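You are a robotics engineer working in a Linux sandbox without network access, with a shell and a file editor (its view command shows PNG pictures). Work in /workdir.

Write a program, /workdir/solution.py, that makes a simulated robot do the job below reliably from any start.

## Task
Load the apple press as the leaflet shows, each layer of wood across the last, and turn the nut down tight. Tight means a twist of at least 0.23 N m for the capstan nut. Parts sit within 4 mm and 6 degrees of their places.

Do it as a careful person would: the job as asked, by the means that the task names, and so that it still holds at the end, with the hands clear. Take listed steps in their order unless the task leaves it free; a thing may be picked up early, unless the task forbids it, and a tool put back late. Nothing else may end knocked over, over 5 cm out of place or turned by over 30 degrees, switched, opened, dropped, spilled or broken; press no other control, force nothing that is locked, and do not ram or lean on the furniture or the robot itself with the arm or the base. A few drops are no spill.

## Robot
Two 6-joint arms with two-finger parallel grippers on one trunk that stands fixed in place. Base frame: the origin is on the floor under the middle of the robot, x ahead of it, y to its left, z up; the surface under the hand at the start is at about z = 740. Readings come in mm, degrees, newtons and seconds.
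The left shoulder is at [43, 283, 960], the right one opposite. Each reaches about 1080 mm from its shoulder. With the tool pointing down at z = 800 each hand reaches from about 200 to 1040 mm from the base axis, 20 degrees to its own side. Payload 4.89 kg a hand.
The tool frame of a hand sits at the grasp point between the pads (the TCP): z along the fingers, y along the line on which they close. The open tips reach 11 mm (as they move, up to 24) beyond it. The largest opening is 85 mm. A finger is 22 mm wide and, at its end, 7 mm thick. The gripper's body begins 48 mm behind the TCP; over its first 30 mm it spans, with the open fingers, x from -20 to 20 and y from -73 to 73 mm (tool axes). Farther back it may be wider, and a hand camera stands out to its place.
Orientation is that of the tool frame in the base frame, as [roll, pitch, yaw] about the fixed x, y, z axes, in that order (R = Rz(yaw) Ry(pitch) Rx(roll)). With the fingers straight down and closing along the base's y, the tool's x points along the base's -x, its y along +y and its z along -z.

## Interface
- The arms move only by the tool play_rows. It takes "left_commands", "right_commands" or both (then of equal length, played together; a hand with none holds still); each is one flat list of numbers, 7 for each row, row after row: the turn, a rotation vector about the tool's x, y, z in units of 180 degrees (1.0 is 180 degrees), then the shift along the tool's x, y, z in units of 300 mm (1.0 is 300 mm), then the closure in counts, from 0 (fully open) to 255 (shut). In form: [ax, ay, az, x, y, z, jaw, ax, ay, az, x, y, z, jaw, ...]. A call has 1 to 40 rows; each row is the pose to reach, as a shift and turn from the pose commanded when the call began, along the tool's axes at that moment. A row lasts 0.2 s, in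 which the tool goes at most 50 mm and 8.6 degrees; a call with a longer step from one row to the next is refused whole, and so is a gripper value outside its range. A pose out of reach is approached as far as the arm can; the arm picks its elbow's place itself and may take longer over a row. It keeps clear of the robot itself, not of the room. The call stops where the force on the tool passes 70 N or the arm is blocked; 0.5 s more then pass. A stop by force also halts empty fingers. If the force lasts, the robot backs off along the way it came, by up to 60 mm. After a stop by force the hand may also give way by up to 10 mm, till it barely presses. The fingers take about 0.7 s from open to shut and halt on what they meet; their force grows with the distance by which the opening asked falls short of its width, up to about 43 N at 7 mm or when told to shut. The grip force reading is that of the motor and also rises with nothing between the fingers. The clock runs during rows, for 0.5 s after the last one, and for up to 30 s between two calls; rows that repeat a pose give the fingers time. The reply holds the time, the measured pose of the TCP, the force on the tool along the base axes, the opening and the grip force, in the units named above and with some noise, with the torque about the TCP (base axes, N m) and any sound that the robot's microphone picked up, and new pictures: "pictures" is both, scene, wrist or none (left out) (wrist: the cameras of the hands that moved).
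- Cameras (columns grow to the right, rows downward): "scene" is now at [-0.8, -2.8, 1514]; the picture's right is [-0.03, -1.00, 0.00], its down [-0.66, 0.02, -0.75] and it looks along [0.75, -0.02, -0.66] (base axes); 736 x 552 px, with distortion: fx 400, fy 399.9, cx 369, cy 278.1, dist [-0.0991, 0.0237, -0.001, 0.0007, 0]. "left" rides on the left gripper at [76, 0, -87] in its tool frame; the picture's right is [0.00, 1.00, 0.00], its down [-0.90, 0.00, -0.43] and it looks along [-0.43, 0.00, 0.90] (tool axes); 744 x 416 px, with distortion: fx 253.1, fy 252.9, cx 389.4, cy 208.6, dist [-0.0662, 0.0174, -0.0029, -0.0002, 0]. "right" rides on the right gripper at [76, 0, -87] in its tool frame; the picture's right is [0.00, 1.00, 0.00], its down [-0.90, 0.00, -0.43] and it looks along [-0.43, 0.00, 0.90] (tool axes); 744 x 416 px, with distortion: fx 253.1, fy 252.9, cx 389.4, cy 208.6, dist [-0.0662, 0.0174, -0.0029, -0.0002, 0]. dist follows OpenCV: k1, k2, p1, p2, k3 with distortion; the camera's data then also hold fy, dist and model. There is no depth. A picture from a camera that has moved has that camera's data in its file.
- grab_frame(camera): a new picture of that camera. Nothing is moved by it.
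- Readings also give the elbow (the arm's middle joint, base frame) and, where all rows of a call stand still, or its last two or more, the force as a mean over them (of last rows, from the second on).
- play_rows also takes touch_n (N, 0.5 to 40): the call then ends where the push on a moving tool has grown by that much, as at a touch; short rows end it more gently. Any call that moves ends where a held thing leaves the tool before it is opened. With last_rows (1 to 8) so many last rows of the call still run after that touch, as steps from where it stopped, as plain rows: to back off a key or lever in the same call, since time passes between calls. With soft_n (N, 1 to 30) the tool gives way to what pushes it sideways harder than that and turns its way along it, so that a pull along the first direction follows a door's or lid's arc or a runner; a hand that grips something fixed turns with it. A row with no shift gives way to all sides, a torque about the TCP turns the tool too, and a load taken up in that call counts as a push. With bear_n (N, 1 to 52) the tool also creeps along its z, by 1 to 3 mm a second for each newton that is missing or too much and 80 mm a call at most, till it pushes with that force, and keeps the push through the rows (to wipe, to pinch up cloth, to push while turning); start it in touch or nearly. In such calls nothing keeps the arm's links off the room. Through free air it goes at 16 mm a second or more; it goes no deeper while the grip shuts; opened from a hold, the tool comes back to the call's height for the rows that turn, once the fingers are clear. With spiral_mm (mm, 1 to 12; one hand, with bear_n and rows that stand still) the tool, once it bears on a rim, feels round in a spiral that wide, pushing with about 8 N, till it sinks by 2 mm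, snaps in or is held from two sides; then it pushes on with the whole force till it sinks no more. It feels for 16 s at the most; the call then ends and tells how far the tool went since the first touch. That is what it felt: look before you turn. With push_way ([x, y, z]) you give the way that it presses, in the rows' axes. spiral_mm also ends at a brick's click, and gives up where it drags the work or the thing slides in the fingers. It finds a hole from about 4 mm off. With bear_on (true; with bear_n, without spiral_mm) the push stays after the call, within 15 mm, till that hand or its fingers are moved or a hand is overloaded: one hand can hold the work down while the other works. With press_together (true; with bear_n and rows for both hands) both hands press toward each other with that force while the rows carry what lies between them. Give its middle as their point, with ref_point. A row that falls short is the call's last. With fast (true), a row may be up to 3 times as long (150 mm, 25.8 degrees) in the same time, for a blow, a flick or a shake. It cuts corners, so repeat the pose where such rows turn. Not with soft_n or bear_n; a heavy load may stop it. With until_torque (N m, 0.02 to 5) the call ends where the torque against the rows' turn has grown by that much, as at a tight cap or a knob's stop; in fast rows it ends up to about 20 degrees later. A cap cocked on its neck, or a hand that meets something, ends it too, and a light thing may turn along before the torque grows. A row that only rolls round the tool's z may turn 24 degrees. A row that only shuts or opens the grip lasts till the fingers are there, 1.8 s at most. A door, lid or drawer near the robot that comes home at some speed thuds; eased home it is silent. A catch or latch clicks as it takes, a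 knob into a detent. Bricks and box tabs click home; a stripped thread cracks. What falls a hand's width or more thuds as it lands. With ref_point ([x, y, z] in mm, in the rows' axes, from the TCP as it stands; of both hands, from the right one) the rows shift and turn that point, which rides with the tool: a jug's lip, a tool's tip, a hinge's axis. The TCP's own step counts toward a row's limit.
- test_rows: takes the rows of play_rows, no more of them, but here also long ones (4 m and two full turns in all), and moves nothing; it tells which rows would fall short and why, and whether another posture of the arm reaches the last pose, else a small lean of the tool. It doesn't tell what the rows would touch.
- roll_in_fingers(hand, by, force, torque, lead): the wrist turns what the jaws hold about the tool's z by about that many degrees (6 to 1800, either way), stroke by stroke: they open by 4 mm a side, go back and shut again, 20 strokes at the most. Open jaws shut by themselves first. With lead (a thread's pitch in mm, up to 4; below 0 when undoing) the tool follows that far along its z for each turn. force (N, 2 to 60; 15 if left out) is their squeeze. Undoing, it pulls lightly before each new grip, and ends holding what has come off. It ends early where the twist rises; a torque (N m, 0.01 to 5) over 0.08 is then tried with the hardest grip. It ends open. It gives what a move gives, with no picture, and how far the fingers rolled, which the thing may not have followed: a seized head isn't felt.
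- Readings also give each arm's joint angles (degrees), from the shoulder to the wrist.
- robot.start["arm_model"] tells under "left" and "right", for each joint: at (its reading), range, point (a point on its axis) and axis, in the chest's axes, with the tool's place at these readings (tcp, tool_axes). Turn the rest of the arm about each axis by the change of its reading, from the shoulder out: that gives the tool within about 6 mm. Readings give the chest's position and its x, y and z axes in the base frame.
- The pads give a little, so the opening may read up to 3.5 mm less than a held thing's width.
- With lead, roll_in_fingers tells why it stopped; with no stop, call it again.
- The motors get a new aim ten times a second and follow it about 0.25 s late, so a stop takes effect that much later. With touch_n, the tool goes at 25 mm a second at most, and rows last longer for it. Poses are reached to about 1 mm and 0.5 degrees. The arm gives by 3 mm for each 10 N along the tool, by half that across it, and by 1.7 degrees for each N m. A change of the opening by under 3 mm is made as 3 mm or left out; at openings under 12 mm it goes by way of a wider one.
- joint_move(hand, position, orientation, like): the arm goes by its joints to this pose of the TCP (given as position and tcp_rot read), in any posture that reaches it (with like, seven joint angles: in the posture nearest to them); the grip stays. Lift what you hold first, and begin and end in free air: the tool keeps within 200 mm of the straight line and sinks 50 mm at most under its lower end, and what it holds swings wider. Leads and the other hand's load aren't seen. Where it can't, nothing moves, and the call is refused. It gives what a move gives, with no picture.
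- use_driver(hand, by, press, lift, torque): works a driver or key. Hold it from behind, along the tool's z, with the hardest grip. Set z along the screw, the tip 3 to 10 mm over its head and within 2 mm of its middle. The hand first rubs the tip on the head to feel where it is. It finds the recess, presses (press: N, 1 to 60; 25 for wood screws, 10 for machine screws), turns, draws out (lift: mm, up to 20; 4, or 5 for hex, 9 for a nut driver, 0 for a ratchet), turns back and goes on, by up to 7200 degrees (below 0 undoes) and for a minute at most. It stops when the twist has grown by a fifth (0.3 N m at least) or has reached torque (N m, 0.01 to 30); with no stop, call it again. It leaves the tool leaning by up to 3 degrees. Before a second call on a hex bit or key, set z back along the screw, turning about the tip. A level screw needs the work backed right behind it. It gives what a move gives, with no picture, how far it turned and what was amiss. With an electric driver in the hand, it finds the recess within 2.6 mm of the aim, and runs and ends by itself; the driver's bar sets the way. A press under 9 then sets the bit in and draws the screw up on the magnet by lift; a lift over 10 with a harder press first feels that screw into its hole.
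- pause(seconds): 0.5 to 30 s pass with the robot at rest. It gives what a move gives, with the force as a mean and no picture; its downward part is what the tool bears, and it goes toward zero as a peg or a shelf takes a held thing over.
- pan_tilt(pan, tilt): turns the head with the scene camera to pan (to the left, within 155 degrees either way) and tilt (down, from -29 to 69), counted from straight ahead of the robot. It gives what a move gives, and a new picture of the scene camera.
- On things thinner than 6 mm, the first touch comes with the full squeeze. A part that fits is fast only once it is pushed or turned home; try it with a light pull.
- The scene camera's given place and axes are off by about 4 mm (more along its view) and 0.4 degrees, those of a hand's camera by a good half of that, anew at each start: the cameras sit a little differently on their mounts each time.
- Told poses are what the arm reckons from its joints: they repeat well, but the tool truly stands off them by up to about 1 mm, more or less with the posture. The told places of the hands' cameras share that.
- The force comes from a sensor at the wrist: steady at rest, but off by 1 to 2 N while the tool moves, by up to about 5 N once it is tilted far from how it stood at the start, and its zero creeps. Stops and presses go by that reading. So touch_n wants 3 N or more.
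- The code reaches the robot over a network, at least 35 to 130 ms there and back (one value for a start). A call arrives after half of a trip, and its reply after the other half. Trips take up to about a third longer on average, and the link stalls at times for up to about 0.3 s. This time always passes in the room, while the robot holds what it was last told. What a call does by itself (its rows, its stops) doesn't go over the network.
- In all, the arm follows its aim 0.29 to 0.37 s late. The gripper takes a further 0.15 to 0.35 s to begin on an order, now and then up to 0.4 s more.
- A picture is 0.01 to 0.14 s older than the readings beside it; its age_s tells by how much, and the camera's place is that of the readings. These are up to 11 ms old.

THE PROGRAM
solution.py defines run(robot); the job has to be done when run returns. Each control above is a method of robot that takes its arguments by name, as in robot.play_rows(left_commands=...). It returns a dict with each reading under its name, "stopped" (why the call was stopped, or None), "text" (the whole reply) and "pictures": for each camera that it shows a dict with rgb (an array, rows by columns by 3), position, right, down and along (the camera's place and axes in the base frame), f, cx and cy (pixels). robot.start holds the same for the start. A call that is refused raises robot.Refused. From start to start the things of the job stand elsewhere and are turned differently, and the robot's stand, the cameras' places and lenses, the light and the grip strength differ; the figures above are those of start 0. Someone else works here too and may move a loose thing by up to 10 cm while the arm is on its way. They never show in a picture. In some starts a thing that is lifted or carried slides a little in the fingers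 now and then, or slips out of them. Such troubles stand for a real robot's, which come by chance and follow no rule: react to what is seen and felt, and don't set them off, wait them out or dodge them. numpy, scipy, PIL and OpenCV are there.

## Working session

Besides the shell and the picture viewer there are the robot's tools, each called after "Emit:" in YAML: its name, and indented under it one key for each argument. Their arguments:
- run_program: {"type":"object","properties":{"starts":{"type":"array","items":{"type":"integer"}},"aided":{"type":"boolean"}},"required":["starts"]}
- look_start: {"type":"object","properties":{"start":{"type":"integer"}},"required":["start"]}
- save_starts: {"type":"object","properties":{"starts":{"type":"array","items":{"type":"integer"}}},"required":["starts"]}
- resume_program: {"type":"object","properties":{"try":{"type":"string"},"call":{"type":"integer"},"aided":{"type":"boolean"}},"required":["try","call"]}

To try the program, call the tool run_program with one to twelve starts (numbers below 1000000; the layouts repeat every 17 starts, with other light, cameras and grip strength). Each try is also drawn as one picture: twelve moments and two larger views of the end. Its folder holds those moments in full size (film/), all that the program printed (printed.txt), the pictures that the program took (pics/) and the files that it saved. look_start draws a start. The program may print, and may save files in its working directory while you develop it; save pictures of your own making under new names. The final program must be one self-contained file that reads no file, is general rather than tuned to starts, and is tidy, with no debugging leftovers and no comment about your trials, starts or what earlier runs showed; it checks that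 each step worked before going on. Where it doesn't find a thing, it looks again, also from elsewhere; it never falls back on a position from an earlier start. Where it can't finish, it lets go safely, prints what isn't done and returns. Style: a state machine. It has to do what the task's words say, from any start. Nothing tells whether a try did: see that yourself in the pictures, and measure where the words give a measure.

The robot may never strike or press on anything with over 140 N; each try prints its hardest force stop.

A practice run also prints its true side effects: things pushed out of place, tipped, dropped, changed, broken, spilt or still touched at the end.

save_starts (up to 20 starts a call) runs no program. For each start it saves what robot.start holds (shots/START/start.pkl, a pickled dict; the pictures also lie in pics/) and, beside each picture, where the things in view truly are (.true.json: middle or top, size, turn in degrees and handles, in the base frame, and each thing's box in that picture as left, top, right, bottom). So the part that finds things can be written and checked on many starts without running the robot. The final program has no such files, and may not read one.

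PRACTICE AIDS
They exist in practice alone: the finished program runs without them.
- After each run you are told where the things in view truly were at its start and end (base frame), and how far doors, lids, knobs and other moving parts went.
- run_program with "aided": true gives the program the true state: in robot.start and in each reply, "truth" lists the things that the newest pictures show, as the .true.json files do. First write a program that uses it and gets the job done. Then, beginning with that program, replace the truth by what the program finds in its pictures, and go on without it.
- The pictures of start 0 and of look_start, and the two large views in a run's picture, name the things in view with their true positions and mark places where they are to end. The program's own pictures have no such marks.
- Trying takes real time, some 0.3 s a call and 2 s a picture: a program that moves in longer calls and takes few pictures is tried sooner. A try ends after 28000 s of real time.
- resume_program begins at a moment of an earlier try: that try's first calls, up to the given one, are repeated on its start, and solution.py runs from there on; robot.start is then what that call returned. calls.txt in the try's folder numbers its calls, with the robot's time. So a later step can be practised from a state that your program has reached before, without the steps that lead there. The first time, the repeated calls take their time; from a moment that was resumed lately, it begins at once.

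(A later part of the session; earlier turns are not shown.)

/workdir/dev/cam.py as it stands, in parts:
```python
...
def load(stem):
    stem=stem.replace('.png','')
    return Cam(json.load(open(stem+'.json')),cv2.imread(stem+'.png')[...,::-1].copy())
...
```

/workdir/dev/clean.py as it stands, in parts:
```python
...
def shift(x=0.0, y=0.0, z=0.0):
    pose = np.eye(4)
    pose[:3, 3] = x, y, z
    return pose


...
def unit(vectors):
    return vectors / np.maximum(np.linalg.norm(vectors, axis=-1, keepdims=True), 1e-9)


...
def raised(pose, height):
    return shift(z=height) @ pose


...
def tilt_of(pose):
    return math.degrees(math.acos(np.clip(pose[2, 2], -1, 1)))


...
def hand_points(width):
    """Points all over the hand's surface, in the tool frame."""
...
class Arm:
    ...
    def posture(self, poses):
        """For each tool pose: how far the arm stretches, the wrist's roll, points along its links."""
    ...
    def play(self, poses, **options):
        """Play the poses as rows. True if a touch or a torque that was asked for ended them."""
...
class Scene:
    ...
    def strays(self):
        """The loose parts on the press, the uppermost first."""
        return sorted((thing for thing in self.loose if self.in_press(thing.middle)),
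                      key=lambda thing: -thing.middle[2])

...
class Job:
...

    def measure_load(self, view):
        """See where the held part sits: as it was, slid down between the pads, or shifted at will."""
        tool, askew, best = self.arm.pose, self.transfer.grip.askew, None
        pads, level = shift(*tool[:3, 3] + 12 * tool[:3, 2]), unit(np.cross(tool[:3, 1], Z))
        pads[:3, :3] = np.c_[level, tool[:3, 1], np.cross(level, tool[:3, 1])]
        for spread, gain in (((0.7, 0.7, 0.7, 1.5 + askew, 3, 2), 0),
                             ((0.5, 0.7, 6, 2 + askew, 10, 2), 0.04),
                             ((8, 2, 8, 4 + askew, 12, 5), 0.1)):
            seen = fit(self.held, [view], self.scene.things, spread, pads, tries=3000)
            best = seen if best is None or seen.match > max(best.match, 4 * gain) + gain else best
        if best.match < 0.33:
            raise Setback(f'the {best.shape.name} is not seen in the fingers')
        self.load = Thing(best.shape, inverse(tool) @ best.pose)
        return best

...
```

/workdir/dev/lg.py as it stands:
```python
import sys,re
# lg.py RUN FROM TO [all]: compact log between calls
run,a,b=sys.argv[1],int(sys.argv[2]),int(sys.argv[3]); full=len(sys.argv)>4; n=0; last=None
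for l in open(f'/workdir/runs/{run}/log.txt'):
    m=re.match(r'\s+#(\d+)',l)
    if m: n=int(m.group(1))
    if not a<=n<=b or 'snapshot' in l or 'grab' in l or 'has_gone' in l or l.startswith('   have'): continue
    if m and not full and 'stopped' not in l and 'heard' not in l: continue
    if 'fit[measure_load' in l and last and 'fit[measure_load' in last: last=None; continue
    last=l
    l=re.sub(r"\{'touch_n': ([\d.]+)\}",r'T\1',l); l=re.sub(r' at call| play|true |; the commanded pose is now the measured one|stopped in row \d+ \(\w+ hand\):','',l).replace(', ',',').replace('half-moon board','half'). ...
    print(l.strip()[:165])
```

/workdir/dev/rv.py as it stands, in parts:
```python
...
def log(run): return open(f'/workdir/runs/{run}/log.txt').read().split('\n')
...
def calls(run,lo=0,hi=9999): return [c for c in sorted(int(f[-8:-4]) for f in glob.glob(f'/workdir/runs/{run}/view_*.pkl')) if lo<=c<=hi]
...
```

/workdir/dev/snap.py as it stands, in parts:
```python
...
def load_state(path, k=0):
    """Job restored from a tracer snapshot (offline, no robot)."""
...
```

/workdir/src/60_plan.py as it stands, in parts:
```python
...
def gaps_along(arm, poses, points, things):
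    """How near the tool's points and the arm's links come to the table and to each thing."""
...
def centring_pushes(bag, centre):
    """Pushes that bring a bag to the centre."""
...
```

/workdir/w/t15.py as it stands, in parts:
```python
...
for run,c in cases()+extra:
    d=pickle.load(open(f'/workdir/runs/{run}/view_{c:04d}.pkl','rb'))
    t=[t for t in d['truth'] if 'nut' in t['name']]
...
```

Emit:
run_program:
  starts: [35,36,37,39,41,47]
  aided: true

```text
start 35: the program ran to its end; ended at 858 s after 390 calls; force stops 0; side effects: none; picture: runs/019_start35/film.png
truly, at the start (base frame, mm): apple press pan middle [813.0, -37.0, 840.0], turned 86.0 degrees; slatted cage middle [860.0, 366.0, 792.0], turned -86.0 degrees; pomace bag middle [709.0, 185.0, 766.0], turned -88.0 degrees; pomace bag middle [807.0, -391.0, 766.0], turned -172.0 degrees; half-moon board middle [641.0, 348.0, 763.0], turned 174.0 degrees; press block middle [860.0, -210.0, 761.0], turned -90.0 degrees; half-moon board middle [935.0, 212.0, 762.0], turned 158.0 degrees; press block middle [836.0, -274.0, 761.0], turned 83.0 degrees; cross beam middle [755.0, -250.0, 760.0], turned -90.0 degrees; iron washer middle [693.0, -351.0, 753.0], turned 127.0 degrees; capstan nut middle [680.0, -250.0, 765.0], turned -90.0 degrees; cage board middle [783.0, 259.0, 745.0], turned -88.0 degrees; block board middle [780.0, -320.0, 749.0], turned -90.0 degrees
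truly, at the end (base frame, mm): apple press pan middle [813.0, -37.0, 840.0], turned 85.0 degrees; slatted cage middle [812.0, -36.0, 822.0], turned -128.0 degrees; pomace bag middle [812.0, -36.0, 796.0], turned -154.0 degrees; pomace bag middle [813.0, -36.0, 829.0], turned -154.0 degrees; half-moon board middle [846.0, -40.0, 859.0], turned -95.0 degrees; press block middle [810.0, -66.0, 883.0], turned -95.0 degrees; half-moon board middle [780.0, -33.0, 859.0], turned 85.0 degrees; press block middle [814.0, -7.0, 883.0], turned 85.0 degrees; cross beam middle [813.0, -37.0, 904.0], turned -95.0 degrees; iron washer middle [812.0, -37.0, 917.0], turned 112.0 degrees; capstan nut middle [813.0, -37.0, 936.0], turned -146.0 degrees
The bag is in its place.
The bag is in its place.
The cage is in its place.
The half-moon board is in its place.
The half-moon board is in its place.
The block is in its place.
The block is in its place.
The beam is in its place.
The washer is in its place.
The nut is in its place.
The nut is tight, at 0.37 N m.

start 36: the program ran to its end; ended at 854 s after 398 calls; force stops 0; side effects: none; picture: runs/019_start36/film.png
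truly, at the start (base frame, mm): apple press pan middle [773.0, -162.0, 840.0], turned -93.0 degrees; slatted cage middle [776.0, 223.0, 792.0], turned 9.0 degrees; pomace bag middle [653.0, 38.0, 766.0], turned -90.0 degrees; pomace bag middle [807.0, -570.0, 766.0], turned 23.0 degrees; half-moon board middle [617.0, 183.0, 763.0], turned -86.0 degrees; press block middle [810.0, -360.0, 761.0], turned -90.0 degrees; half-moon board middle [806.0, 19.0, 763.0], turned 180.0 degrees; press block middle [810.0, -420.0, 761.0], turned -90.0 degrees; cross beam middle [649.0, -365.0, 760.0], turned -72.0 degrees; iron washer middle [642.0, -464.0, 753.0], turned -159.0 degrees; capstan nut middle [545.0, -553.0, 755.0], turned -126.0 degrees; cage board middle [730.0, 110.0, 745.0], turned -90.0 degrees; block board middle [730.0, -470.0, 749.0], turned -90.0 degrees
truly, at the end (base frame, mm): apple press pan middle [773.0, -162.0, 840.0], turned -93.0 degrees; slatted cage middle [773.0, -162.0, 822.0], turned -109.0 degrees; pomace bag middle [773.0, -162.0, 829.0], turned 29.0 degrees; pomace bag middle [772.0, -161.0, 796.0], turned -94.0 degrees; half-moon board middle [742.0, -160.0, 859.0], turned 87.0 degrees; press block middle [775.0, -132.0, 883.0], turned -93.0 degrees; half-moon board middle [807.0, -164.0, 859.0], turned -93.0 degrees; press block middle [772.0, -192.0, 883.0], turned -93.0 degrees; cross beam middle [773.0, -162.0, 904.0], turned -93.0 degrees; iron washer middle [774.0, -162.0, 917.0], turned 50.0 degrees; capstan nut middle [774.0, -162.0, 936.0], turned 130.0 degrees
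The bag is in its place.
The bag is in its place.
The cage is in its place.
The half-moon board is in its place.
The half-moon board is in its place.
grasp: the block is not between the fingers
The block is in its place.
The block is in its place.
The beam is in its place.
The washer is in its place.
The nut is in its place.
The nut is tight, at 0.55 N m.

start 37: the program ran to its end; ended at 1162 s after 509 calls; force stops 0; side effects: none; picture: runs/019_start37/film.png
truly, at the start (base frame, mm): apple press pan middle [781.0, -94.0, 840.0], turned 179.0 degrees; slatted cage middle [904.0, 334.0, 789.0], turned -101.0 degrees; pomace bag middle [701.0, 132.0, 766.0], turned -89.0 degrees; pomace bag middle [855.0, -440.0, 766.0], turned -90.0 degrees; half-moon board middle [633.0, 295.0, 763.0], turned -40.0 degrees; press block middle [860.0, -260.0, 761.0], turned -90.0 degrees; half-moon board middle [939.0, 133.0, 761.0], turned -174.0 degrees; press block middle [860.0, -320.0, 761.0], turned -90.0 degrees; cross beam middle [698.0, -366.0, 760.0], turned -166.0 degrees; iron washer middle [720.0, -454.0, 759.0], turned 39.0 degrees; capstan nut middle [677.0, -249.0, 765.0], turned -7.0 degrees; cage board middle [776.0, 206.0, 745.0], turned -89.0 degrees
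truly, at the end (base frame, mm): apple press pan middle [781.0, -95.0, 840.0], turned 179.0 degrees; slatted cage middle [780.0, -95.0, 822.0], turned 163.0 degrees; half-moon board middle [780.0, -62.0, 859.0], turned -1.0 degrees; press block middle [810.0, -95.0, 883.0], turned -179.0 degrees; half-moon board middle [779.0, -127.0, 859.0], turned 179.0 degrees; press block middle [750.0, -96.0, 883.0], turned 179.0 degrees; cross beam middle [780.0, -95.0, 904.0], turned -180.0 degrees; iron washer middle [780.0, -95.0, 917.0], turned 61.0 degrees; capstan nut middle [781.0, -95.0, 936.0], turned -71.0 degrees
The bag is in its place.
The bag is in its place.
The cage is in its place.
The half-moon board is in its place.
The half-moon board is in its place.
The block is in its place.
The block is in its place.
The beam is in its place.
The washer is in its place.
carry: stopped in row 8 (right hand): the held thing left the tool; the commanded pose is now the measured one
The nut is in its place.
screw: the right arm fell short
The nut is tight, at 0.48 N m.

start 39: the program ran to its end; ended at 890 s after 404 calls; force stops 0; side effects: none; picture: runs/019_start39/film.png
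truly, at the start (base frame, mm): apple press pan middle [756.0, -66.0, 840.0], turned 94.0 degrees; slatted cage middle [826.0, 322.0, 792.0], turned 54.0 degrees; pomace bag middle [703.0, 138.0, 766.0], turned -90.0 degrees; pomace bag middle [844.0, -480.0, 766.0], turned -28.0 degrees; half-moon board middle [656.0, 299.0, 763.0], turned -84.0 degrees; press block middle [861.0, -259.0, 761.0], turned -90.0 degrees; half-moon board middle [856.0, 119.0, 763.0], turned 180.0 degrees; press block middle [880.0, -316.0, 761.0], turned -102.0 degrees; cross beam middle [756.0, -299.0, 760.0], turned -90.0 degrees; iron washer middle [702.0, -468.0, 758.0], turned 154.0 degrees; capstan nut middle [665.0, -333.0, 765.0], turned 115.0 degrees; cage board middle [780.0, 210.0, 745.0], turned -90.0 degrees; block board middle [781.0, -369.0, 749.0], turned -90.0 degrees
truly, at the end (base frame, mm): apple press pan middle [756.0, -66.0, 840.0], turned 94.0 degrees; slatted cage middle [755.0, -66.0, 822.0], turned -22.0 degrees; pomace bag middle [756.0, -67.0, 829.0], turned -146.0 degrees; pomace bag middle [755.0, -67.0, 796.0], turned -89.0 degrees; half-moon board middle [789.0, -65.0, 859.0], turned -87.0 degrees; press block middle [757.0, -96.0, 883.0], turned -87.0 degrees; half-moon board middle [723.0, -67.0, 859.0], turned 93.0 degrees; press block middle [753.0, -36.0, 883.0], turned -87.0 degrees; cross beam middle [757.0, -67.0, 904.0], turned 93.0 degrees; iron washer middle [756.0, -66.0, 917.0], turned 148.0 degrees; capstan nut middle [756.0, -66.0, 936.0], turned 58.0 degrees
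The bag is in its place.
The bag is in its place.
The cage is in its place.
The half-moon board is in its place.
The half-moon board is in its place.
The block is in its place.
The block is in its place.
The beam is in its place.
The washer is in its place.
The nut is in its place.
screw: the right arm fell short
The nut is tight, at 0.38 N m.

start 41: the program ran to its end; ended at 1126 s after 544 calls; force stops 0; side effects: none; picture: runs/019_start41/film.png
truly, at the start (base frame, mm): apple press pan middle [717.0, -68.0, 840.0], turned -89.0 degrees; slatted cage middle [805.0, 324.0, 792.0], turned -95.0 degrees; pomace bag middle [653.0, 138.0, 766.0], turned -90.0 degrees; pomace bag middle [805.0, -440.0, 766.0], turned -90.0 degrees; half-moon board middle [569.0, 283.0, 760.0], turned 82.0 degrees; press block middle [810.0, -260.0, 761.0], turned -90.0 degrees; half-moon board middle [849.0, 153.0, 763.0], turned -18.0 degrees; press block middle [810.0, -320.0, 761.0], turned -90.0 degrees; cross beam middle [638.0, -332.0, 760.0], turned -34.0 degrees; iron washer middle [665.0, -425.0, 759.0], turned 28.0 degrees; capstan nut middle [551.0, -421.0, 755.0], turned 161.0 degrees; cage board middle [730.0, 210.0, 745.0], turned -90.0 degrees; block board middle [730.0, -370.0, 749.0], turned -90.0 degrees
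truly, at the end (base frame, mm): apple press pan middle [717.0, -68.0, 840.0], turned -89.0 degrees; slatted cage middle [717.0, -68.0, 822.0], turned 157.0 degrees; pomace bag middle [717.0, -70.0, 796.0], turned -150.0 degrees; pomace bag middle [717.0, -70.0, 829.0], turned -148.0 degrees; half-moon board middle [685.0, -69.0, 859.0], turned 91.0 degrees; press block middle [717.0, -98.0, 883.0], turned -88.0 degrees; half-moon board middle [750.0, -68.0, 859.0], turned -88.0 degrees; press block middle [717.0, -38.0, 883.0], turned -89.0 degrees; cross beam middle [718.0, -68.0, 904.0], turned -88.0 degrees; iron washer middle [716.0, -67.0, 917.0], turned 79.0 degrees; capstan nut middle [717.0, -68.0, 936.0], turned 157.0 degrees
The bag is in its place.
carry: stopped in row 4 (right hand): the held thing left the tool; the commanded pose is now the measured one
The bag is in its place.
carry: the cage met something over the press
carry: the cage is not seen in the fingers
The cage is in its place.
The half-moon board is in its place.
The half-moon board is in its place.
The block is in its place.
grasp: stopped in row 7 (right hand): the held thing left the tool; the commanded pose is now the measured one
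carry: stopped in row 5 (right hand): the held thing left the tool; the commanded pose is now the measured one
carry: stopped in row 5 (right hand): the held thing left the tool; the commanded pose is now the measured one
The block is in its place.
carry: stopped in row 5 (right hand): the held thing left the tool; the commanded pose is now the measured one
The beam is in its place.
The washer is in its place.
The nut is in its place.
screw: the right arm fell short
The nut is tight, at 0.38 N m.

start 47: the program ran to its end; ended at 585 s after 310 calls; force stops 0; side effects: none; picture: runs/019_start47/film.png
truly, at the start (base frame, mm): apple press pan middle [834.0, -29.0, 840.0], turned -95.0 degrees; slatted cage middle [937.0, 375.0, 790.0], turned -9.0 degrees; pomace bag middle [753.0, 188.0, 766.0], turned -90.0 degrees; pomace bag middle [887.0, -433.0, 766.0], turned -8.0 degrees; half-moon board middle [738.0, 332.0, 763.0], turned -90.0 degrees; press block middle [899.0, -198.0, 761.0], turned -81.0 degrees; half-moon board middle [981.0, 180.0, 762.0], turned -138.0 degrees; press block middle [964.0, -282.0, 761.0], turned -150.0 degrees; cross beam middle [805.0, -250.0, 760.0], turned -90.0 degrees; iron washer middle [766.0, -394.0, 761.0], turned 162.0 degrees; capstan nut middle [730.0, -250.0, 765.0], turned -90.0 degrees
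truly, at the end (base frame, mm): apple press pan middle [834.0, -29.0, 840.0], turned -95.0 degrees; slatted cage middle [937.0, 375.0, 790.0], turned -9.0 degrees; pomace bag middle [837.0, -27.0, 829.0], turned -136.0 degrees; pomace bag middle [836.0, -29.0, 796.0], turned -37.0 degrees; half-moon board middle [738.0, 332.0, 763.0], turned -90.0 degrees; press block middle [899.0, -198.0, 761.0], turned -81.0 degrees; half-moon board middle [981.0, 180.0, 762.0], turned -138.0 degrees; press block middle [964.0, -282.0, 761.0], turned -150.0 degrees; cross beam middle [805.0, -250.0, 760.0], turned -90.0 degrees; iron washer middle [766.0, -394.0, 761.0], turned 162.0 degrees; capstan nut middle [730.0, -250.0, 765.0], turned -90.0 degrees
The bag is in its place.
choose: no way is found to take the bag
choose: no way is found to take the bag
choose: no way is found to take the bag
choose: no way is found to take the bag
choose: no way is found to take the bag
choose: no way is found to take the bag
choose: no way is found to take the bag
choose: no way is found to take the bag
choose: no way is found to take the bag
Not done: placing a bag, placing a cage, placing a half-moon board, placing a half-moon board, placing a block, placing a block, placing a beam, placing a washer, placing a nut, tightening the nut
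```

```bash
cd /workdir && python3 dev/lg.py 019_start47 60 175 | grep -v "fit\[fp\|mounts\|review_stack" | cut -c1-165 | head -70
```

```text
== CARRY 61
fit[load] bag n1 m0.61 moved [1.1,0.8,-0.3] [748.7,16.9,978.0] yaw -32.6 tilt 11.5 | ERR [1.1,-0.2,0.1] dyaw 0.0 tilt 11
fit[load] bag n1 m0.59 moved [1.0,0.9,-0.3] [748.6,16.8,978.0] yaw -34.4 tilt 11.7 | ERR [1.0,-0.2,0.1] dyaw 0.0 tilt 11
fit[load] bag n1 m0.59 moved [-0.3,0.2,-0.1] [831.5,-26.7,979.1] yaw -32.9 tilt 11.6 | ERR [1.1,0.3,0.3] dyaw 0.0 tilt 11
== LOWER 66
== RELEASE 71
== CHECK 74
fit[measure] bag n1 m0.63 moved [-3.4,4.8,-0.1] [831.5,-21.8,812.9] yaw -34.1 tilt 0.1 | ERR [1.5,-0.8,0.4] dyaw 0.0 tilt 0
== CHOOSE 76
push bag left cost -2.1 [793.2,55.0,849.0] -> [800.7,39.8,849.0] lean 18
== CENTRE 76
== CHECK 82
fit[measure] bag n1 m0.37 moved [-5.2,-7.3,-0.1] [829.7,-37.0,812.9] yaw -25.6 tilt 0.5 | ERR [5.6,2.2,0.4] dyaw 0.0 tilt 0
fit[measure] bag n2 m0.60 moved [-9.3,-9.3,-0.6] [825.5,-37.2,812.4] yaw -17.1 tilt 0.8 | ERR [1.7,1.8,-0.1] dyaw 0.0 tilt 0
== CHOOSE 87
push bag right cost 0.3 [763.3,-96.0,848.5] -> [778.6,-81.6,848.5] lean 18
== CENTRE 87
== CHECK 94
fit[measure] bag n1 m0.62 moved [3.8,2.6,-0.4] [835.1,-26.9,812.6] yaw -16.2 tilt 0.8 | ERR [-1.7,0.0,0.1] dyaw 0.0 tilt 0
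== CHOOSE 96
** SETBACK no way is found to take the bag
== RECOVER 96
== SEARCH 96
fit[find_parts] cage n2 m0.71 moved [-0.9,1.6,-0.5] [933.2,373.8,746.9] yaw 7.0 tilt 5.9 | ERR [-1.1,2.2,-0.8] dyaw 0.0 tilt 6
fit[find_parts] nut n2 m0.77 moved [-0.5,0.0,-1.0] [728.9,-250.3,748.4] yaw 90.1 tilt 0.6 | ERR [-1.2,-0.2,-1.6] dyaw 0.1 tilt 0
fit[find_parts] half n2 m0.73 moved [-1.3,1.2,-0.3] [704.4,333.5,749.7] yaw -89.8 tilt 0.4 | ERR [-2.1,1.5,-0.4] dyaw 0.2 tilt 0
fit[find_parts] half n2 m0.66 moved [-1.4,1.1,0.9] [956.4,204.4,754.0] yaw -138.0 tilt 12.9 | ERR [-1.4,0.8,0.1] dyaw 0.0 tilt 13
fit[find_parts] beam n3 m0.76 moved [-0.6,0.6,-1.2] [803.6,-250.0,748.6] yaw 90.0 tilt 0.3 | ERR [-1.3,0.1,-1.4] dyaw -0.0 tilt 0
fit[find_parts] block n3 m0.84 moved [-0.3,0.5,-1.9] [898.2,-198.3,748.0] yaw 9.4 tilt 1.2 | ERR [-0.9,-0.1,-2.0] dyaw 0.4 tilt 0
fit[find_parts] washer n1 m0.71 moved [-1.4,-1.1,0.8] [764.7,-395.0,756.3] yaw -0.0 tilt 1.0 | ERR [-1.3,-1.0,-1.2] dyaw 0.0 tilt 0
fit[find_parts] bag n3 m0.65 moved [0.3,0.4,-0.4] [836.0,-25.7,812.2] yaw -16.0 tilt 0.1 | ERR [-1.0,1.3,-0.3] dyaw 0.0 tilt 0
== CHOOSE 102
** SETBACK no way is found to take the bag
== RECOVER 102
== SURVEY 102
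fit[find_parts] block n3 m0.72 moved [1.7,-0.8,-1.5] [965.6,-283.3,747.9] yaw 119.9 tilt 1.5 | ERR [1.3,-1.4,-2.1] dyaw -0.1 tilt 0
fit[find_parts] cage n3 m0.68 moved [1.4,-2.6,2.0] [934.8,371.2,748.9] yaw 6.8 tilt 5.7 | ERR [0.4,-0.5,1.2] dyaw 0.0 tilt 6
fit[find_parts] nut n3 m0.73 moved [-0.2,-0.3,1.3] [728.4,-250.6,749.7] yaw 90.0 tilt 1.0 | ERR [-1.4,-0.5,-0.3] dyaw 0.0 tilt 0
fit[find_parts] half n3 m0.78 moved [2.5,-2.0,0.6] [707.1,331.6,749.9] yaw -90.3 tilt 0.7 | ERR [0.4,-0.5,0.3] dyaw -0.3 tilt 0
fit[find_parts] half n3 m0.67 moved [0.5,-1.4,1.5] [957.0,203.1,755.8] yaw -138.1 tilt 13.3 | ERR [-0.9,-0.6,1.5] dyaw -0.1 tilt 13
fit[find_parts] beam n3 m0.80 moved [-0.4,-0.5,1.4] [803.4,-250.3,749.9] yaw 90.3 tilt 0.8 | ERR [-1.7,-0.4,-0.1] dyaw 0.3 tilt 0
fit[find_parts] block n3 m0.76 moved [0.3,-0.6,2.8] [898.6,-198.9,750.8] yaw 9.5 tilt 1.5 | ERR [-0.5,-0.7,0.8] dyaw 0.5 tilt 0
fit[find_parts] washer n3 m0.77 moved [-0.3,0.6,1.7] [764.4,-394.3,758.0] yaw -0.0 tilt 0.5 | ERR [-1.6,-0.3,0.5] dyaw 0.0 tilt 0
fit[find_parts] bag n3 m0.63 moved [-0.7,-0.2,1.9] [836.7,-27.0,814.1] yaw -15.9 tilt 0.2 | ERR [-0.3,0.1,1.6] dyaw 0.0 tilt 0
cpu 12 s
== CHOOSE 131
** SETBACK no way is found to take the bag
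== RECOVER 131
== SURVEY 131
fit[find_parts] block n3 m0.81 moved [-3.1,1.4,0.6] [962.2,-282.0,748.5] yaw 119.9 tilt 0.3 | ERR [-1.8,-0.0,-1.5] dyaw -0.1 tilt 0
fit[find_parts] cage n3 m0.69 moved [0.9,0.3,1.1] [935.6,371.5,750.0] yaw 6.8 tilt 5.8 | ERR [1.2,-0.2,2.3] dyaw 0.0 tilt 6
fit[find_parts] nut n3 m0.74 moved [-0.2,0.6,-1.0] [728.7,-250.0,748.7] yaw 89.4 tilt 1.3 | ERR [-1.6,0.1,-1.3] dyaw -0.6 tilt 0
fit[find_parts] half n3 m0.80 moved [1.1,-0.2,0.8] [708.1,331.3,751.1] yaw -89.9 tilt 0.3 | ERR [1.6,-0.7,1.1] dyaw 0.1 tilt 0
fit[find_parts] half n3 m0.64 moved [0.9,-0.5,2.9] [958.0,202.6,758.5] yaw -138.3 tilt 13.2 | ERR [0.0,-1.2,4.5] dyaw -0.3 tilt 13
fit[find_parts] beam n3 m0.80 moved [-0.5,0.7,-1.0] [802.8,-249.6,748.9] yaw 90.3 tilt 0.5 | ERR [-2.2,0.3,-1.1] dyaw 0.3 tilt 0
fit[find_parts] block n3 m0.81 moved [-0.1,-0.0,-3.7] [898.5,-199.1,747.1] yaw 9.4 tilt 1.9 | ERR [-0.6,-0.7,-2.9] dyaw 0.4 tilt 0
fit[find_parts] washer n3 m0.78 moved [-0.4,0.5,-1.4] [764.0,-393.9,756.6] yaw -0.0 tilt 0.6 | ERR [-2.0,0.1,-0.9] dyaw 0.0 tilt 0
fit[find_parts] bag n3 m0.55 moved [2.8,6.4,-1.9] [835.5,-26.9,812.2] yaw -136.2 tilt 0.6 | ERR [-1.3,0.2,-0.3] dyaw 0.0 tilt 0
cpu 11 s
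== CHOOSE 160
** SETBACK no way is found to take the bag
== RECOVER 160
== SURVEY 160
```

```bash
cd /workdir && for s in 37 39 41; do grep -B4 -A1 "fell short" runs/019_start$s/log.txt | grep -v "^\*\*" | cut -c1-330 | tail -6; echo; done
```

```text
    fit[<genexpr>] nut n1 m0.56 moved [0.1, 0.1, -0.4] [780.1, -95.3, 927.6] yaw 55.3 tilt 0.5 | ERR [-0.8, -1.4, -0.4] dyaw 14.3 true tilt 0
    fit[<genexpr>] nut n1 m0.53 moved [0.2, 0.0, -0.6] [780.2, -95.5, 927.4] yaw 60.6 tilt 0.4 | ERR [-0.7, -1.5, -0.6] dyaw 19.6 true tilt 0
  #411 t934 play 3  r [780.8, -95.4, 989.3] [-179.9, 0.1, 9.9] w47.1 F[-0.4, -0.1, 0.6] T[0.02, -0.04, -0.02] !! right hand out of reach, approached as far as the arm can: row 2 (row 2: joint 6 at its end (1 is at the shoulder); short by 1.0 mm and 3.0 degrees)
  #412 t936 play 7 {'touch_n': 5.0} r [780.0, -93.2, 974.7] [179.6, 0.2, 9.8] w47.1 F[0.0, 0.1, 0.9] T[-0.01, 0.02, 0.0] !! right hand out of reach, approached as far as the arm can: row 4 (row 4: joint 6 at its end (1 is at the shoulder); short by 5.0 mm and 2.0 degrees)
== RECOVER at call 412

    fit[<genexpr>] nut n1 m0.55 moved [-0.1, 0.8, -0.3] [753.3, -64.4, 928.1] yaw 56.1 tilt 0.5 | ERR [-2.7, 1.7, 0.1] dyaw 15.1 true tilt 0
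    fit[<genexpr>] nut n1 m0.53 moved [0.1, 0.9, -0.1] [753.4, -64.3, 928.3] yaw 66.5 tilt 0.5 | ERR [-2.5, 1.8, 0.3] dyaw 25.5 true tilt 0
  #305 t666 play 3  r [753.5, -62.9, 987.7] [179.4, -0.4, 12.8] w47.2 F[-0.1, -0.9, 0.9] T[0.13, -0.03, -0.01]
  #306 t668 play 7 {'touch_n': 5.0} r [753.4, -63.0, 974.2] [179.6, 0.1, 12.8] w47.2 F[0.3, 0.2, 0.3] T[-0.02, 0.03, 0.0] !! right hand out of reach, approached as far as the arm can: row 4 (row 4: joint 6 at its end (1 is at the shoulder); short by 5.0 mm and 1.0 degrees)
== RECOVER at call 306

    fit[<genexpr>] nut n1 m0.74 moved [-0.3, 0.3, 0.1] [713.8, -67.3, 922.2] yaw -136.0 tilt 0.5 | ERR [-3.1, 0.8, -0.8] dyaw -0.0 true tilt 0
    fit[<genexpr>] nut n1 m0.53 moved [-0.1, 0.4, 0.2] [714.0, -67.2, 922.2] yaw -106.3 tilt 0.3 | ERR [-3.0, 0.9, -0.8] dyaw 29.7 true tilt 0
  #479 t1002 play 3  r [715.5, -66.3, 984.3] [179.9, -0.1, 13.3] w47.2 F[0.4, 0.4, 0.5] T[-0.07, 0.06, 0.0]
  #480 t1003 play 7 {'touch_n': 5.0} r [714.8, -65.3, 970.2] [179.4, 0.0, 13.3] w47.2 F[0.4, 0.7, 0.5] T[-0.12, 0.06, 0.02] !! right hand out of reach, approached as far as the arm can: row 4 (row 4: joint 6 at its end (1 is at the shoulder); short by 5.0 mm and 1.0 degrees)
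== RECOVER at call 480
```

```bash
cd /workdir && export OMP_NUM_THREADS=1 OPENBLAS_NUM_THREADS=1 && python3 dev/lg.py 019_start47 76 94 all | grep "^#" | cut -c1-130; cat > w/t17.py <<'EOF'
import sys; sys.path.insert(0,'/workdir/dev')
from snap import *
J=load_state('runs/019_start47/state_0096_CHOOSE.pkl'); s=J.scene; bag=s.strays[0]
print(bag.middle-s.pan.middle, s.pan.middle, J.attempts)
for p in centring_pushes(bag,s.pan.middle):
    for a in J.arms:
        st=a.posture(p.start)
        g=gaps_along(a,[raised(p.start,z) for z in (0,20,45,70)],hand_points(0),s.things)
        print(a.side,p.start[:3,3].round(),round(180-tilt_of(p.start)),'stretch',st[0].round(),a.posture(raised(p.start,70))[0].round(),'roll',st[1].round(),'gap',g.min().round(1),(['table']+[t.shape.name for t in s.things])[g.argmin()])
a=J.arms[1]
for pos,rot in (((780.8,-95.4,989.3),(180,0,9.9)),((753.5,-62.9,987.7),(180,0,12.8)),((715.5,-66.3,984.3),(180,0,13.3))):
    P=shift(*pos); P[:3,:3]=Rotation.from_euler('xyz',rot,True).as_matrix(); print(a.posture(P)[:2])
st=pickle.load(open('shots/0/start.pkl','rb')); print(st['arm_model']['right']['range'],st['arm_model']['right']['at'],st['arm_model']['left']['range'])
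P=shift(*st['right_position']); P[:3,:3]=Rotation.from_euler('xyz',st['right_tcp_rot'],True).as_matrix(); print(a.posture(P)[:2])
EOF
python3 w/t17.py
```

```text
#77 t170 7  l [793.1,54.7,920.2] [-161.8,0.0,-153.6] w0.0 F[0.0,-0.6,0.7] T[0.13,-0.01,-0.01]
#78 t171 3  l [793.1,54.7,920.0] [-161.9,0.0,-153.5] w0.0 F[0.07,-0.49,0.56] T[0.12,0.01,-0.01]
#79 t175 14 T5.0 l [793.5,55.2,850.2] [-161.9,-0.1,-153.5] w0.0 F[-0.3,-0.4,0.3] T[0.11,-0.04,-0.01]
#80 t178 9 T12 l [800.5,40.0,850.0] [-161.9,-0.1,-153.5] w0.0 F[-0.3,0.1,0.3] T[0.03,-0.03,-0.03]
#81 t179 3  l [797.8,44.6,850.3] [-161.8,0.0,-153.5] w0.0 F[-0.1,-0.6,0.3] T[0.12,-0.01,0.01]
#82 t182 10  l [798.0,44.8,974.0] [-161.8,0.0,-153.5] w0.0 F[-0.1,-0.5,-0.2] T[0.09,-0.05,-0.02]
#83 t184 7  l [820.3,9.3,1023.0] [-165.3,-12.0,-120.1] w85.0 F[-0.3,-0.1,0.2] T[0.05,-0.03,-0.02]
#85 t189 21  l [815.1,-1.3,1025.5] [169.3,8.9,84.2] w85.0 F[0.4,-0.3,0.2] T[0.07,0.06,-0.03]
#86 t192 7  l [813.8,-4.7,1025.9] [165.0,0.1,40.2] w85.0 F[0.0,-0.5,0.3] T[0.12,-0.01,0.0]
#88 t197 21  l [399.0,559.6,1151.1] [-180.0,0.0,-179.8] w85.0 F[0.1,-0.2,0.7] T[0.05,-0.01,-0.03]
#89 t201 16  r [764.2,-96.0,919.6] [162.1,0.2,133.3] w0.0 F[-1.5,0.5,1.0] T[-0.12,-0.18,-0.03]
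#90 t203 3  r [764.3,-96.1,919.4] [162.1,0.2,133.3] w0.0 F[-1.62,0.5,0.91] T[-0.11,-0.18,-0.03]
#91 t207 15 T5.0 r [763.8,-96.2,848.9] [161.8,-0.2,133.3] w0.0 F[-1.1,1.0,1.3] T[-0.2,-0.11,-0.02]
#92 t210 11 T12 r [778.9,-81.8,849.0] [162.1,0.2,133.3] w0.0 F[-3.0,-1.0,2.1] T[-0.08,-0.18,-0.02]
#93 t211 3  r [775.2,-85.7,849.0] [162.1,0.2,133.3] w0.0 F[-1.4,0.9,0.5] T[-0.14,-0.15,-0.04]
#94 t214 10  r [775.0,-85.9,973.2] [162.1,0.2,133.3] w0.0 F[-1.4,0.8,0.4] T[-0.13,-0.18,-0.05]
[  3.49769673   2.59245162 -10.89359854] [831.82659969 -29.54651479 839.99624029] 3
left [904.  24. 849.] 18 stretch 874.0 888.0 roll -138.0 gap 4.7 bag
right [904.  24. 849.] 18 stretch 935.0 949.0 roll -105.0 gap 4.7 bag
left [904.  24. 849.] 18 stretch 874.0 888.0 roll 42.0 gap 4.7 bag
right [904.  24. 849.] 18 stretch 935.0 949.0 roll 75.0 gap 4.7 bag
left [903.  23. 850.] 8 stretch 850.0 864.0 roll -142.0 gap 5.2 bag
right [903.  23. 850.] 8 stretch 888.0 902.0 roll -106.0 gap 5.2 bag
left [903.  23. 850.] 8 stretch 850.0 864.0 roll 38.0 gap 5.2 bag
right [903.  23. 850.] 8 stretch 888.0 902.0 roll 74.0 gap 5.2 bag
left [901.  22. 850.] 0 stretch 832.0 845.0 roll -144.0 gap 6.2 bag
right [901.  22. 850.] 0 stretch 851.0 865.0 roll -107.0 gap 6.2 bag
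left [901.  22. 850.] 0 stretch 832.0 845.0 roll 36.0 gap 6.2 bag
right [901.  22. 850.] 0 stretch 851.0 865.0 roll 73.0 gap 6.2 bag
(np.float64(731.1641191671363), np.float64(-175.42119337764515))
(np.float64(720.7023839370454), np.float64(-175.45187240712656))
(np.float64(686.3455371403969), np.float64(-175.3188521097152))
[[-170.0, 170.0], [-95.0, 112.0], [0.0, 0.0], [2.0, 164.0], [-66.0, 273.0], [-170.0, 170.0], [-175.0, 175.0]] [7.86, 6.67, 0.0, 91.99, 98.64, 90.0, 7.94] [[-170.0, 170.0], [-95.0, 112.0], [0.0, 0.0], [2.0, 164.0], [-66.0, 273.0], [-170.0, 170.0], [-175.0, 175.0]]
(np.float64(567.7172984837139), np.float64(7.915667008071702))
```

```bash
cd /workdir && export OMP_NUM_THREADS=1 OPENBLAS_NUM_THREADS=1 && cat > w/t18.py <<'EOF'
import sys; sys.path.insert(0,'/workdir/dev')
from rv import *
def truth_after(run,c):
    c=calls(run,c+1)[0]; return pickle.load(open(f'/workdir/runs/{run}/view_{c:04d}.pkl','rb'))['truth']
for run in sys.argv[1:]:
    L=log(run); last=None; out=[]; push=None; state=None
    for l in L:
        m=re.match(r'\s+#(\d+) t\d+ play.*? [lr] (\[.*?\])',l)
        if m: last=np.array(eval(m.group(2)))
        m=re.match(r'\s+push bag \w+ cost \S+ (\[.*?\]) -> (\[.*?\])',l)
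        if m: push=np.array(eval(m.group(1)))
        m=re.match(r'== (\w+) at call (\d+)',l)
        if not m: continue
        if m.group(1)=='RELEASE': tool=last
        if m.group(1)=='CHECK':
            T=truth_after(run,int(m.group(2))); pan=[t for t in T if 'pan' in t['name']][0]['centre']
            if any('cage' in t['name'] and 'board' not in t['name'] and math.dist(t['centre'][:2],pan[:2])<20 for t in T): break
            b=max([t for t in T if 'bag' in t['name']],key=lambda t:t['centre'][2])
            u=unit(((push if state=='CENTRE' else tool)-pan)[:2]); d=np.subtract(b['centre'],pan)[:2]
            out.append('%s z%d out %.1f lat %.1f yaw %d t%d'%(state[:3],b['centre'][2],d@u,u[0]*d[1]-u[1]*d[0],b['yaw'],b['tilt']))
        state=m.group(1)
    print(run,' | '.join(out))
EOF
python3 w/t18.py $(ls runs | grep "^01[79]")
```

```text
017_start18 REL z796 out 1.8 lat 1.4 yaw -155 t0 | REL z829 out 5.1 lat 0.7 yaw -154 t0 | CEN z829 out -0.9 lat -1.1 yaw -154 t0
017_start21 REL z796 out 1.1 lat 0.9 yaw -82 t0 | REL z829 out 4.4 lat -0.8 yaw -142 t0 | CEN z829 out 0.3 lat 1.0 yaw -143 t0
017_start25 REL z796 out 1.4 lat 0.3 yaw 149 t0 | REL z829 out 5.0 lat 2.6 yaw -32 t0 | CEN z829 out 2.8 lat 0.0 yaw -32 t0
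017_start32 REL z796 out 0.0 lat 0.0 yaw -87 t0 | REL z829 out 5.9 lat -2.5 yaw -147 t0 | CEN z829 out -2.2 lat 0.4 yaw -148 t0
019_start35 REL z796 out 2.2 lat 0.0 yaw -154 t0 | CEN z796 out 1.0 lat -0.3 yaw -153 t0 | REL z829 out 2.9 lat -0.6 yaw -154 t0 | CEN z829 out -3.1 lat 0.8 yaw -154 t0 | CEN z829 out 0.0 lat 0.0 yaw -153 t0
019_start36 REL z796 out 0.9 lat 0.4 yaw -95 t0 | REL z829 out 3.1 lat -0.5 yaw 29 t0 | CEN z829 out -0.4 lat -0.9 yaw 29 t0
019_start37 REL z796 out 1.0 lat -0.0 yaw 180 t0 | REL z829 out 4.4 lat -0.9 yaw -1 t0 | CEN z829 out 0.0 lat 0.0 yaw -1 t0
019_start39 REL z796 out 1.0 lat 1.0 yaw -89 t0 | REL z829 out 10.8 lat 0.2 yaw -146 t0 | CEN z829 out -3.6 lat -0.3 yaw -146 t0 | CEN z829 out 1.4 lat 0.1 yaw -146 t0
019_start41 REL z796 out -3.1 lat 0.7 yaw -150 t0 | CEN z796 out 0.9 lat -0.5 yaw -150 t0 | REL z829 out 2.9 lat -0.8 yaw -148 t0 | CEN z829 out -3.0 lat 0.1 yaw -148 t0
019_start47 REL z796 out 2.0 lat 0.9 yaw -37 t0 | REL z829 out 8.9 lat 0.1 yaw -154 t0 | CEN z829 out -4.6 lat 13.4 yaw -137 t0 | CEN z829 out -3.6 lat 0.6 yaw -136 t0
```

```bash
cd /workdir && grep -n "SETBACK" runs/019_start41/log.txt | head -4 | cut -c1-100; awk '/SETBACK the cage met/{f=NR} {a[NR]=$0} END{for(i=f-14;i<f+26;i++) print a[i]}' runs/019_start41/log.txt | grep -v "grab\|follow_press\|  have" | sed 's/measure_load/load/; s/, /,/g' | cut -c1-190
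```

```text
129:** SETBACK stopped in row 4 (right hand): the held thing left the tool; the commanded pose is no
252:** SETBACK the cage met something over the press
261:** SETBACK the cage is not seen in the fingers
504:** SETBACK stopped in row 7 (right hand): the held thing left the tool; the commanded pose is no
== GRASP at call 115
  #116 t246 play 2  l [733.7,317.7,889.7] [179.8,0.1,-86.1] w27.7 F[0.0,0.3,0.2] T[-0.03,-0.01,0.01]
  #117 t247 play 3  l [733.7,317.6,889.8] [179.8,0.1,-86.1] w27.7 F[-0.03,0.5,0.41] T[-0.05,-0.03,0.0]
  #118 t250 play 10 {'touch_n': 5.0} l [734.5,318.3,844.3] [-179.7,0.1,-86.6] w27.7 F[0.3,0.2,0.3] T[-0.02,0.03,0.02]
  #119 t251 play 3  l [734.3,318.5,844.4] [-179.8,0.1,-86.6] w8.6 F[-0.62,0.41,0.5] T[-0.01,0.02,0.04]
  #120 t254 play 7 {'touch_n': 15} l [734.3,318.6,879.4] [-179.6,0.0,-86.6] w9.0 F[0.5,0.4,-3.1] T[-0.05,0.31,-0.01]
== CARRY at call 120
  #121 t258 play 17  l [616.5,66.0,1063.5] [179.9,0.2,-178.8] w10.5 F[-0.1,0.3,-3.1] T[0.17,-0.03,0.0]
    fit[load] cage n1 m0.36 moved [-1.1,-0.9,1.6] [619.2,-7.2,970.5] yaw -91.9 tilt 3.9 | ERR [0.4,-11.3,20.9] dyaw 0.0 true tilt 14
    fit[load] cage n1 m0.36 moved [-1.6,-0.7,1.7] [616.7,-7.0,970.5] yaw -90.6 tilt 1.6 | ERR [-0.1,-11.1,21.0] dyaw 0.0 true tilt 14
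    fit[load] cage n1 m0.35 moved [-1.0,-0.8,1.6] [618.2,-8.1,970.5] yaw -92.0 tilt 3.5 | ERR [0.5,-11.1,20.9] dyaw 0.0 true tilt 14
  #123 t259 play 2  l [616.6,66.2,1063.3] [180.0,0.2,-178.9] w10.5 F[0.13,0.2,-3.27] T[0.16,-0.04,-0.01]
  #124 t263 play 24 {'touch_n': 5.0} l [677.3,27.6,1063.5] [179.5,-2.5,-176.9] w11.7 F[-0.7,0.8,-1.7] T[0.2,0.01,-0.06] !! stopped in row 17 (left hand): the force on the tool changed by as 
** SETBACK the cage met something over the press
== RECOVER at call 124
  #125 t264 play 3  l [677.2,27.8,1063.4] [179.5,-2.5,-176.9] w11.7 F[-0.18,0.25,-2.71] T[0.16,0.01,-0.02]
== CARRY at call 125
  #126 t266 play 4  l [616.9,64.8,1061.9] [178.7,-3.4,-175.5] w11.7 F[0.0,0.2,-3.4] T[0.18,-0.05,-0.01]
    fit[load] cage n1 m0.27 moved [-4.3,-0.7,0.4] [610.6,-7.6,968.0] yaw -90.2 tilt 3.7 | ERR [5.4,-25.3,34.4] dyaw 0.0 true tilt 30
    fit[load] cage n1 m0.27 moved [-3.8,-1.4,3.2] [610.8,-9.3,970.8] yaw -89.3 tilt 4.5 | ERR [5.9,-25.9,37.2] dyaw 0.0 true tilt 30
    fit[load] cage n1 m0.28 moved [-4.7,-1.2,4.3] [610.1,-8.7,971.9] yaw -89.4 tilt 4.1 | ERR [5.0,-25.7,38.3] dyaw 0.0 true tilt 30
** SETBACK the cage is not seen in the fingers
== RECOVER at call 127
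  #128 t267 play 3  l [616.8,64.7,1061.8] [178.5,-3.4,-175.5] w11.7 F[0.14,-0.11,-3.15] T[0.18,-0.06,0.0]
== SET_ASIDE at call 128
  #129 t272 play 21  l [758.9,190.8,894.5] [178.7,-3.4,63.5] w10.5 F[-0.2,0.3,-2.5] T[-0.18,-0.14,0.01]
  #130 t274 play 40 {'touch_n': 5.0} l [760.0,190.7,892.6] [178.7,-3.4,63.5] w10.1 F[0.0,0.0,-2.4] T[-0.13,-0.03,0.02] !! stopped in row 3 (left hand): the force on the tool changed by as mu
  #131 t275 play 3  l [759.3,190.8,893.6] [178.7,-3.4,63.6] w15.6 F[0.14,0.19,-0.33] T[-0.09,-0.01,0.0]
  #132 t277 play 7  l [757.5,188.8,925.5] [178.7,-3.4,63.6] w15.6 F[-0.3,0.0,0.3] T[0.0,-0.04,0.0]
== SEARCH at call 132
  #133 t279 play 4  l [691.4,216.6,1005.9] [-180.0,-12.0,60.1] w85.0 F[0.3,-0.4,0.7] T[0.03,0.04,0.02]
  #135 t283 play 16  l [642.9,182.0,995.5] [165.2,0.0,159.8] w85.0 F[-0.1,-0.2,0.8] T[0.0,-0.01,0.01]
  #137 t286 play 12  l [731.6,165.8,996.0] [165.1,0.2,-119.9] w85.0 F[0.2,0.5,-0.6] T[-0.06,0.02,0.0]
  #139 t288 play 8  l [724.9,-15.5,988.8] [180.0,-24.0,-100.1] w85.0 F[0.3,0.7,0.2] T[-0.06,0.03,-0.01]
```

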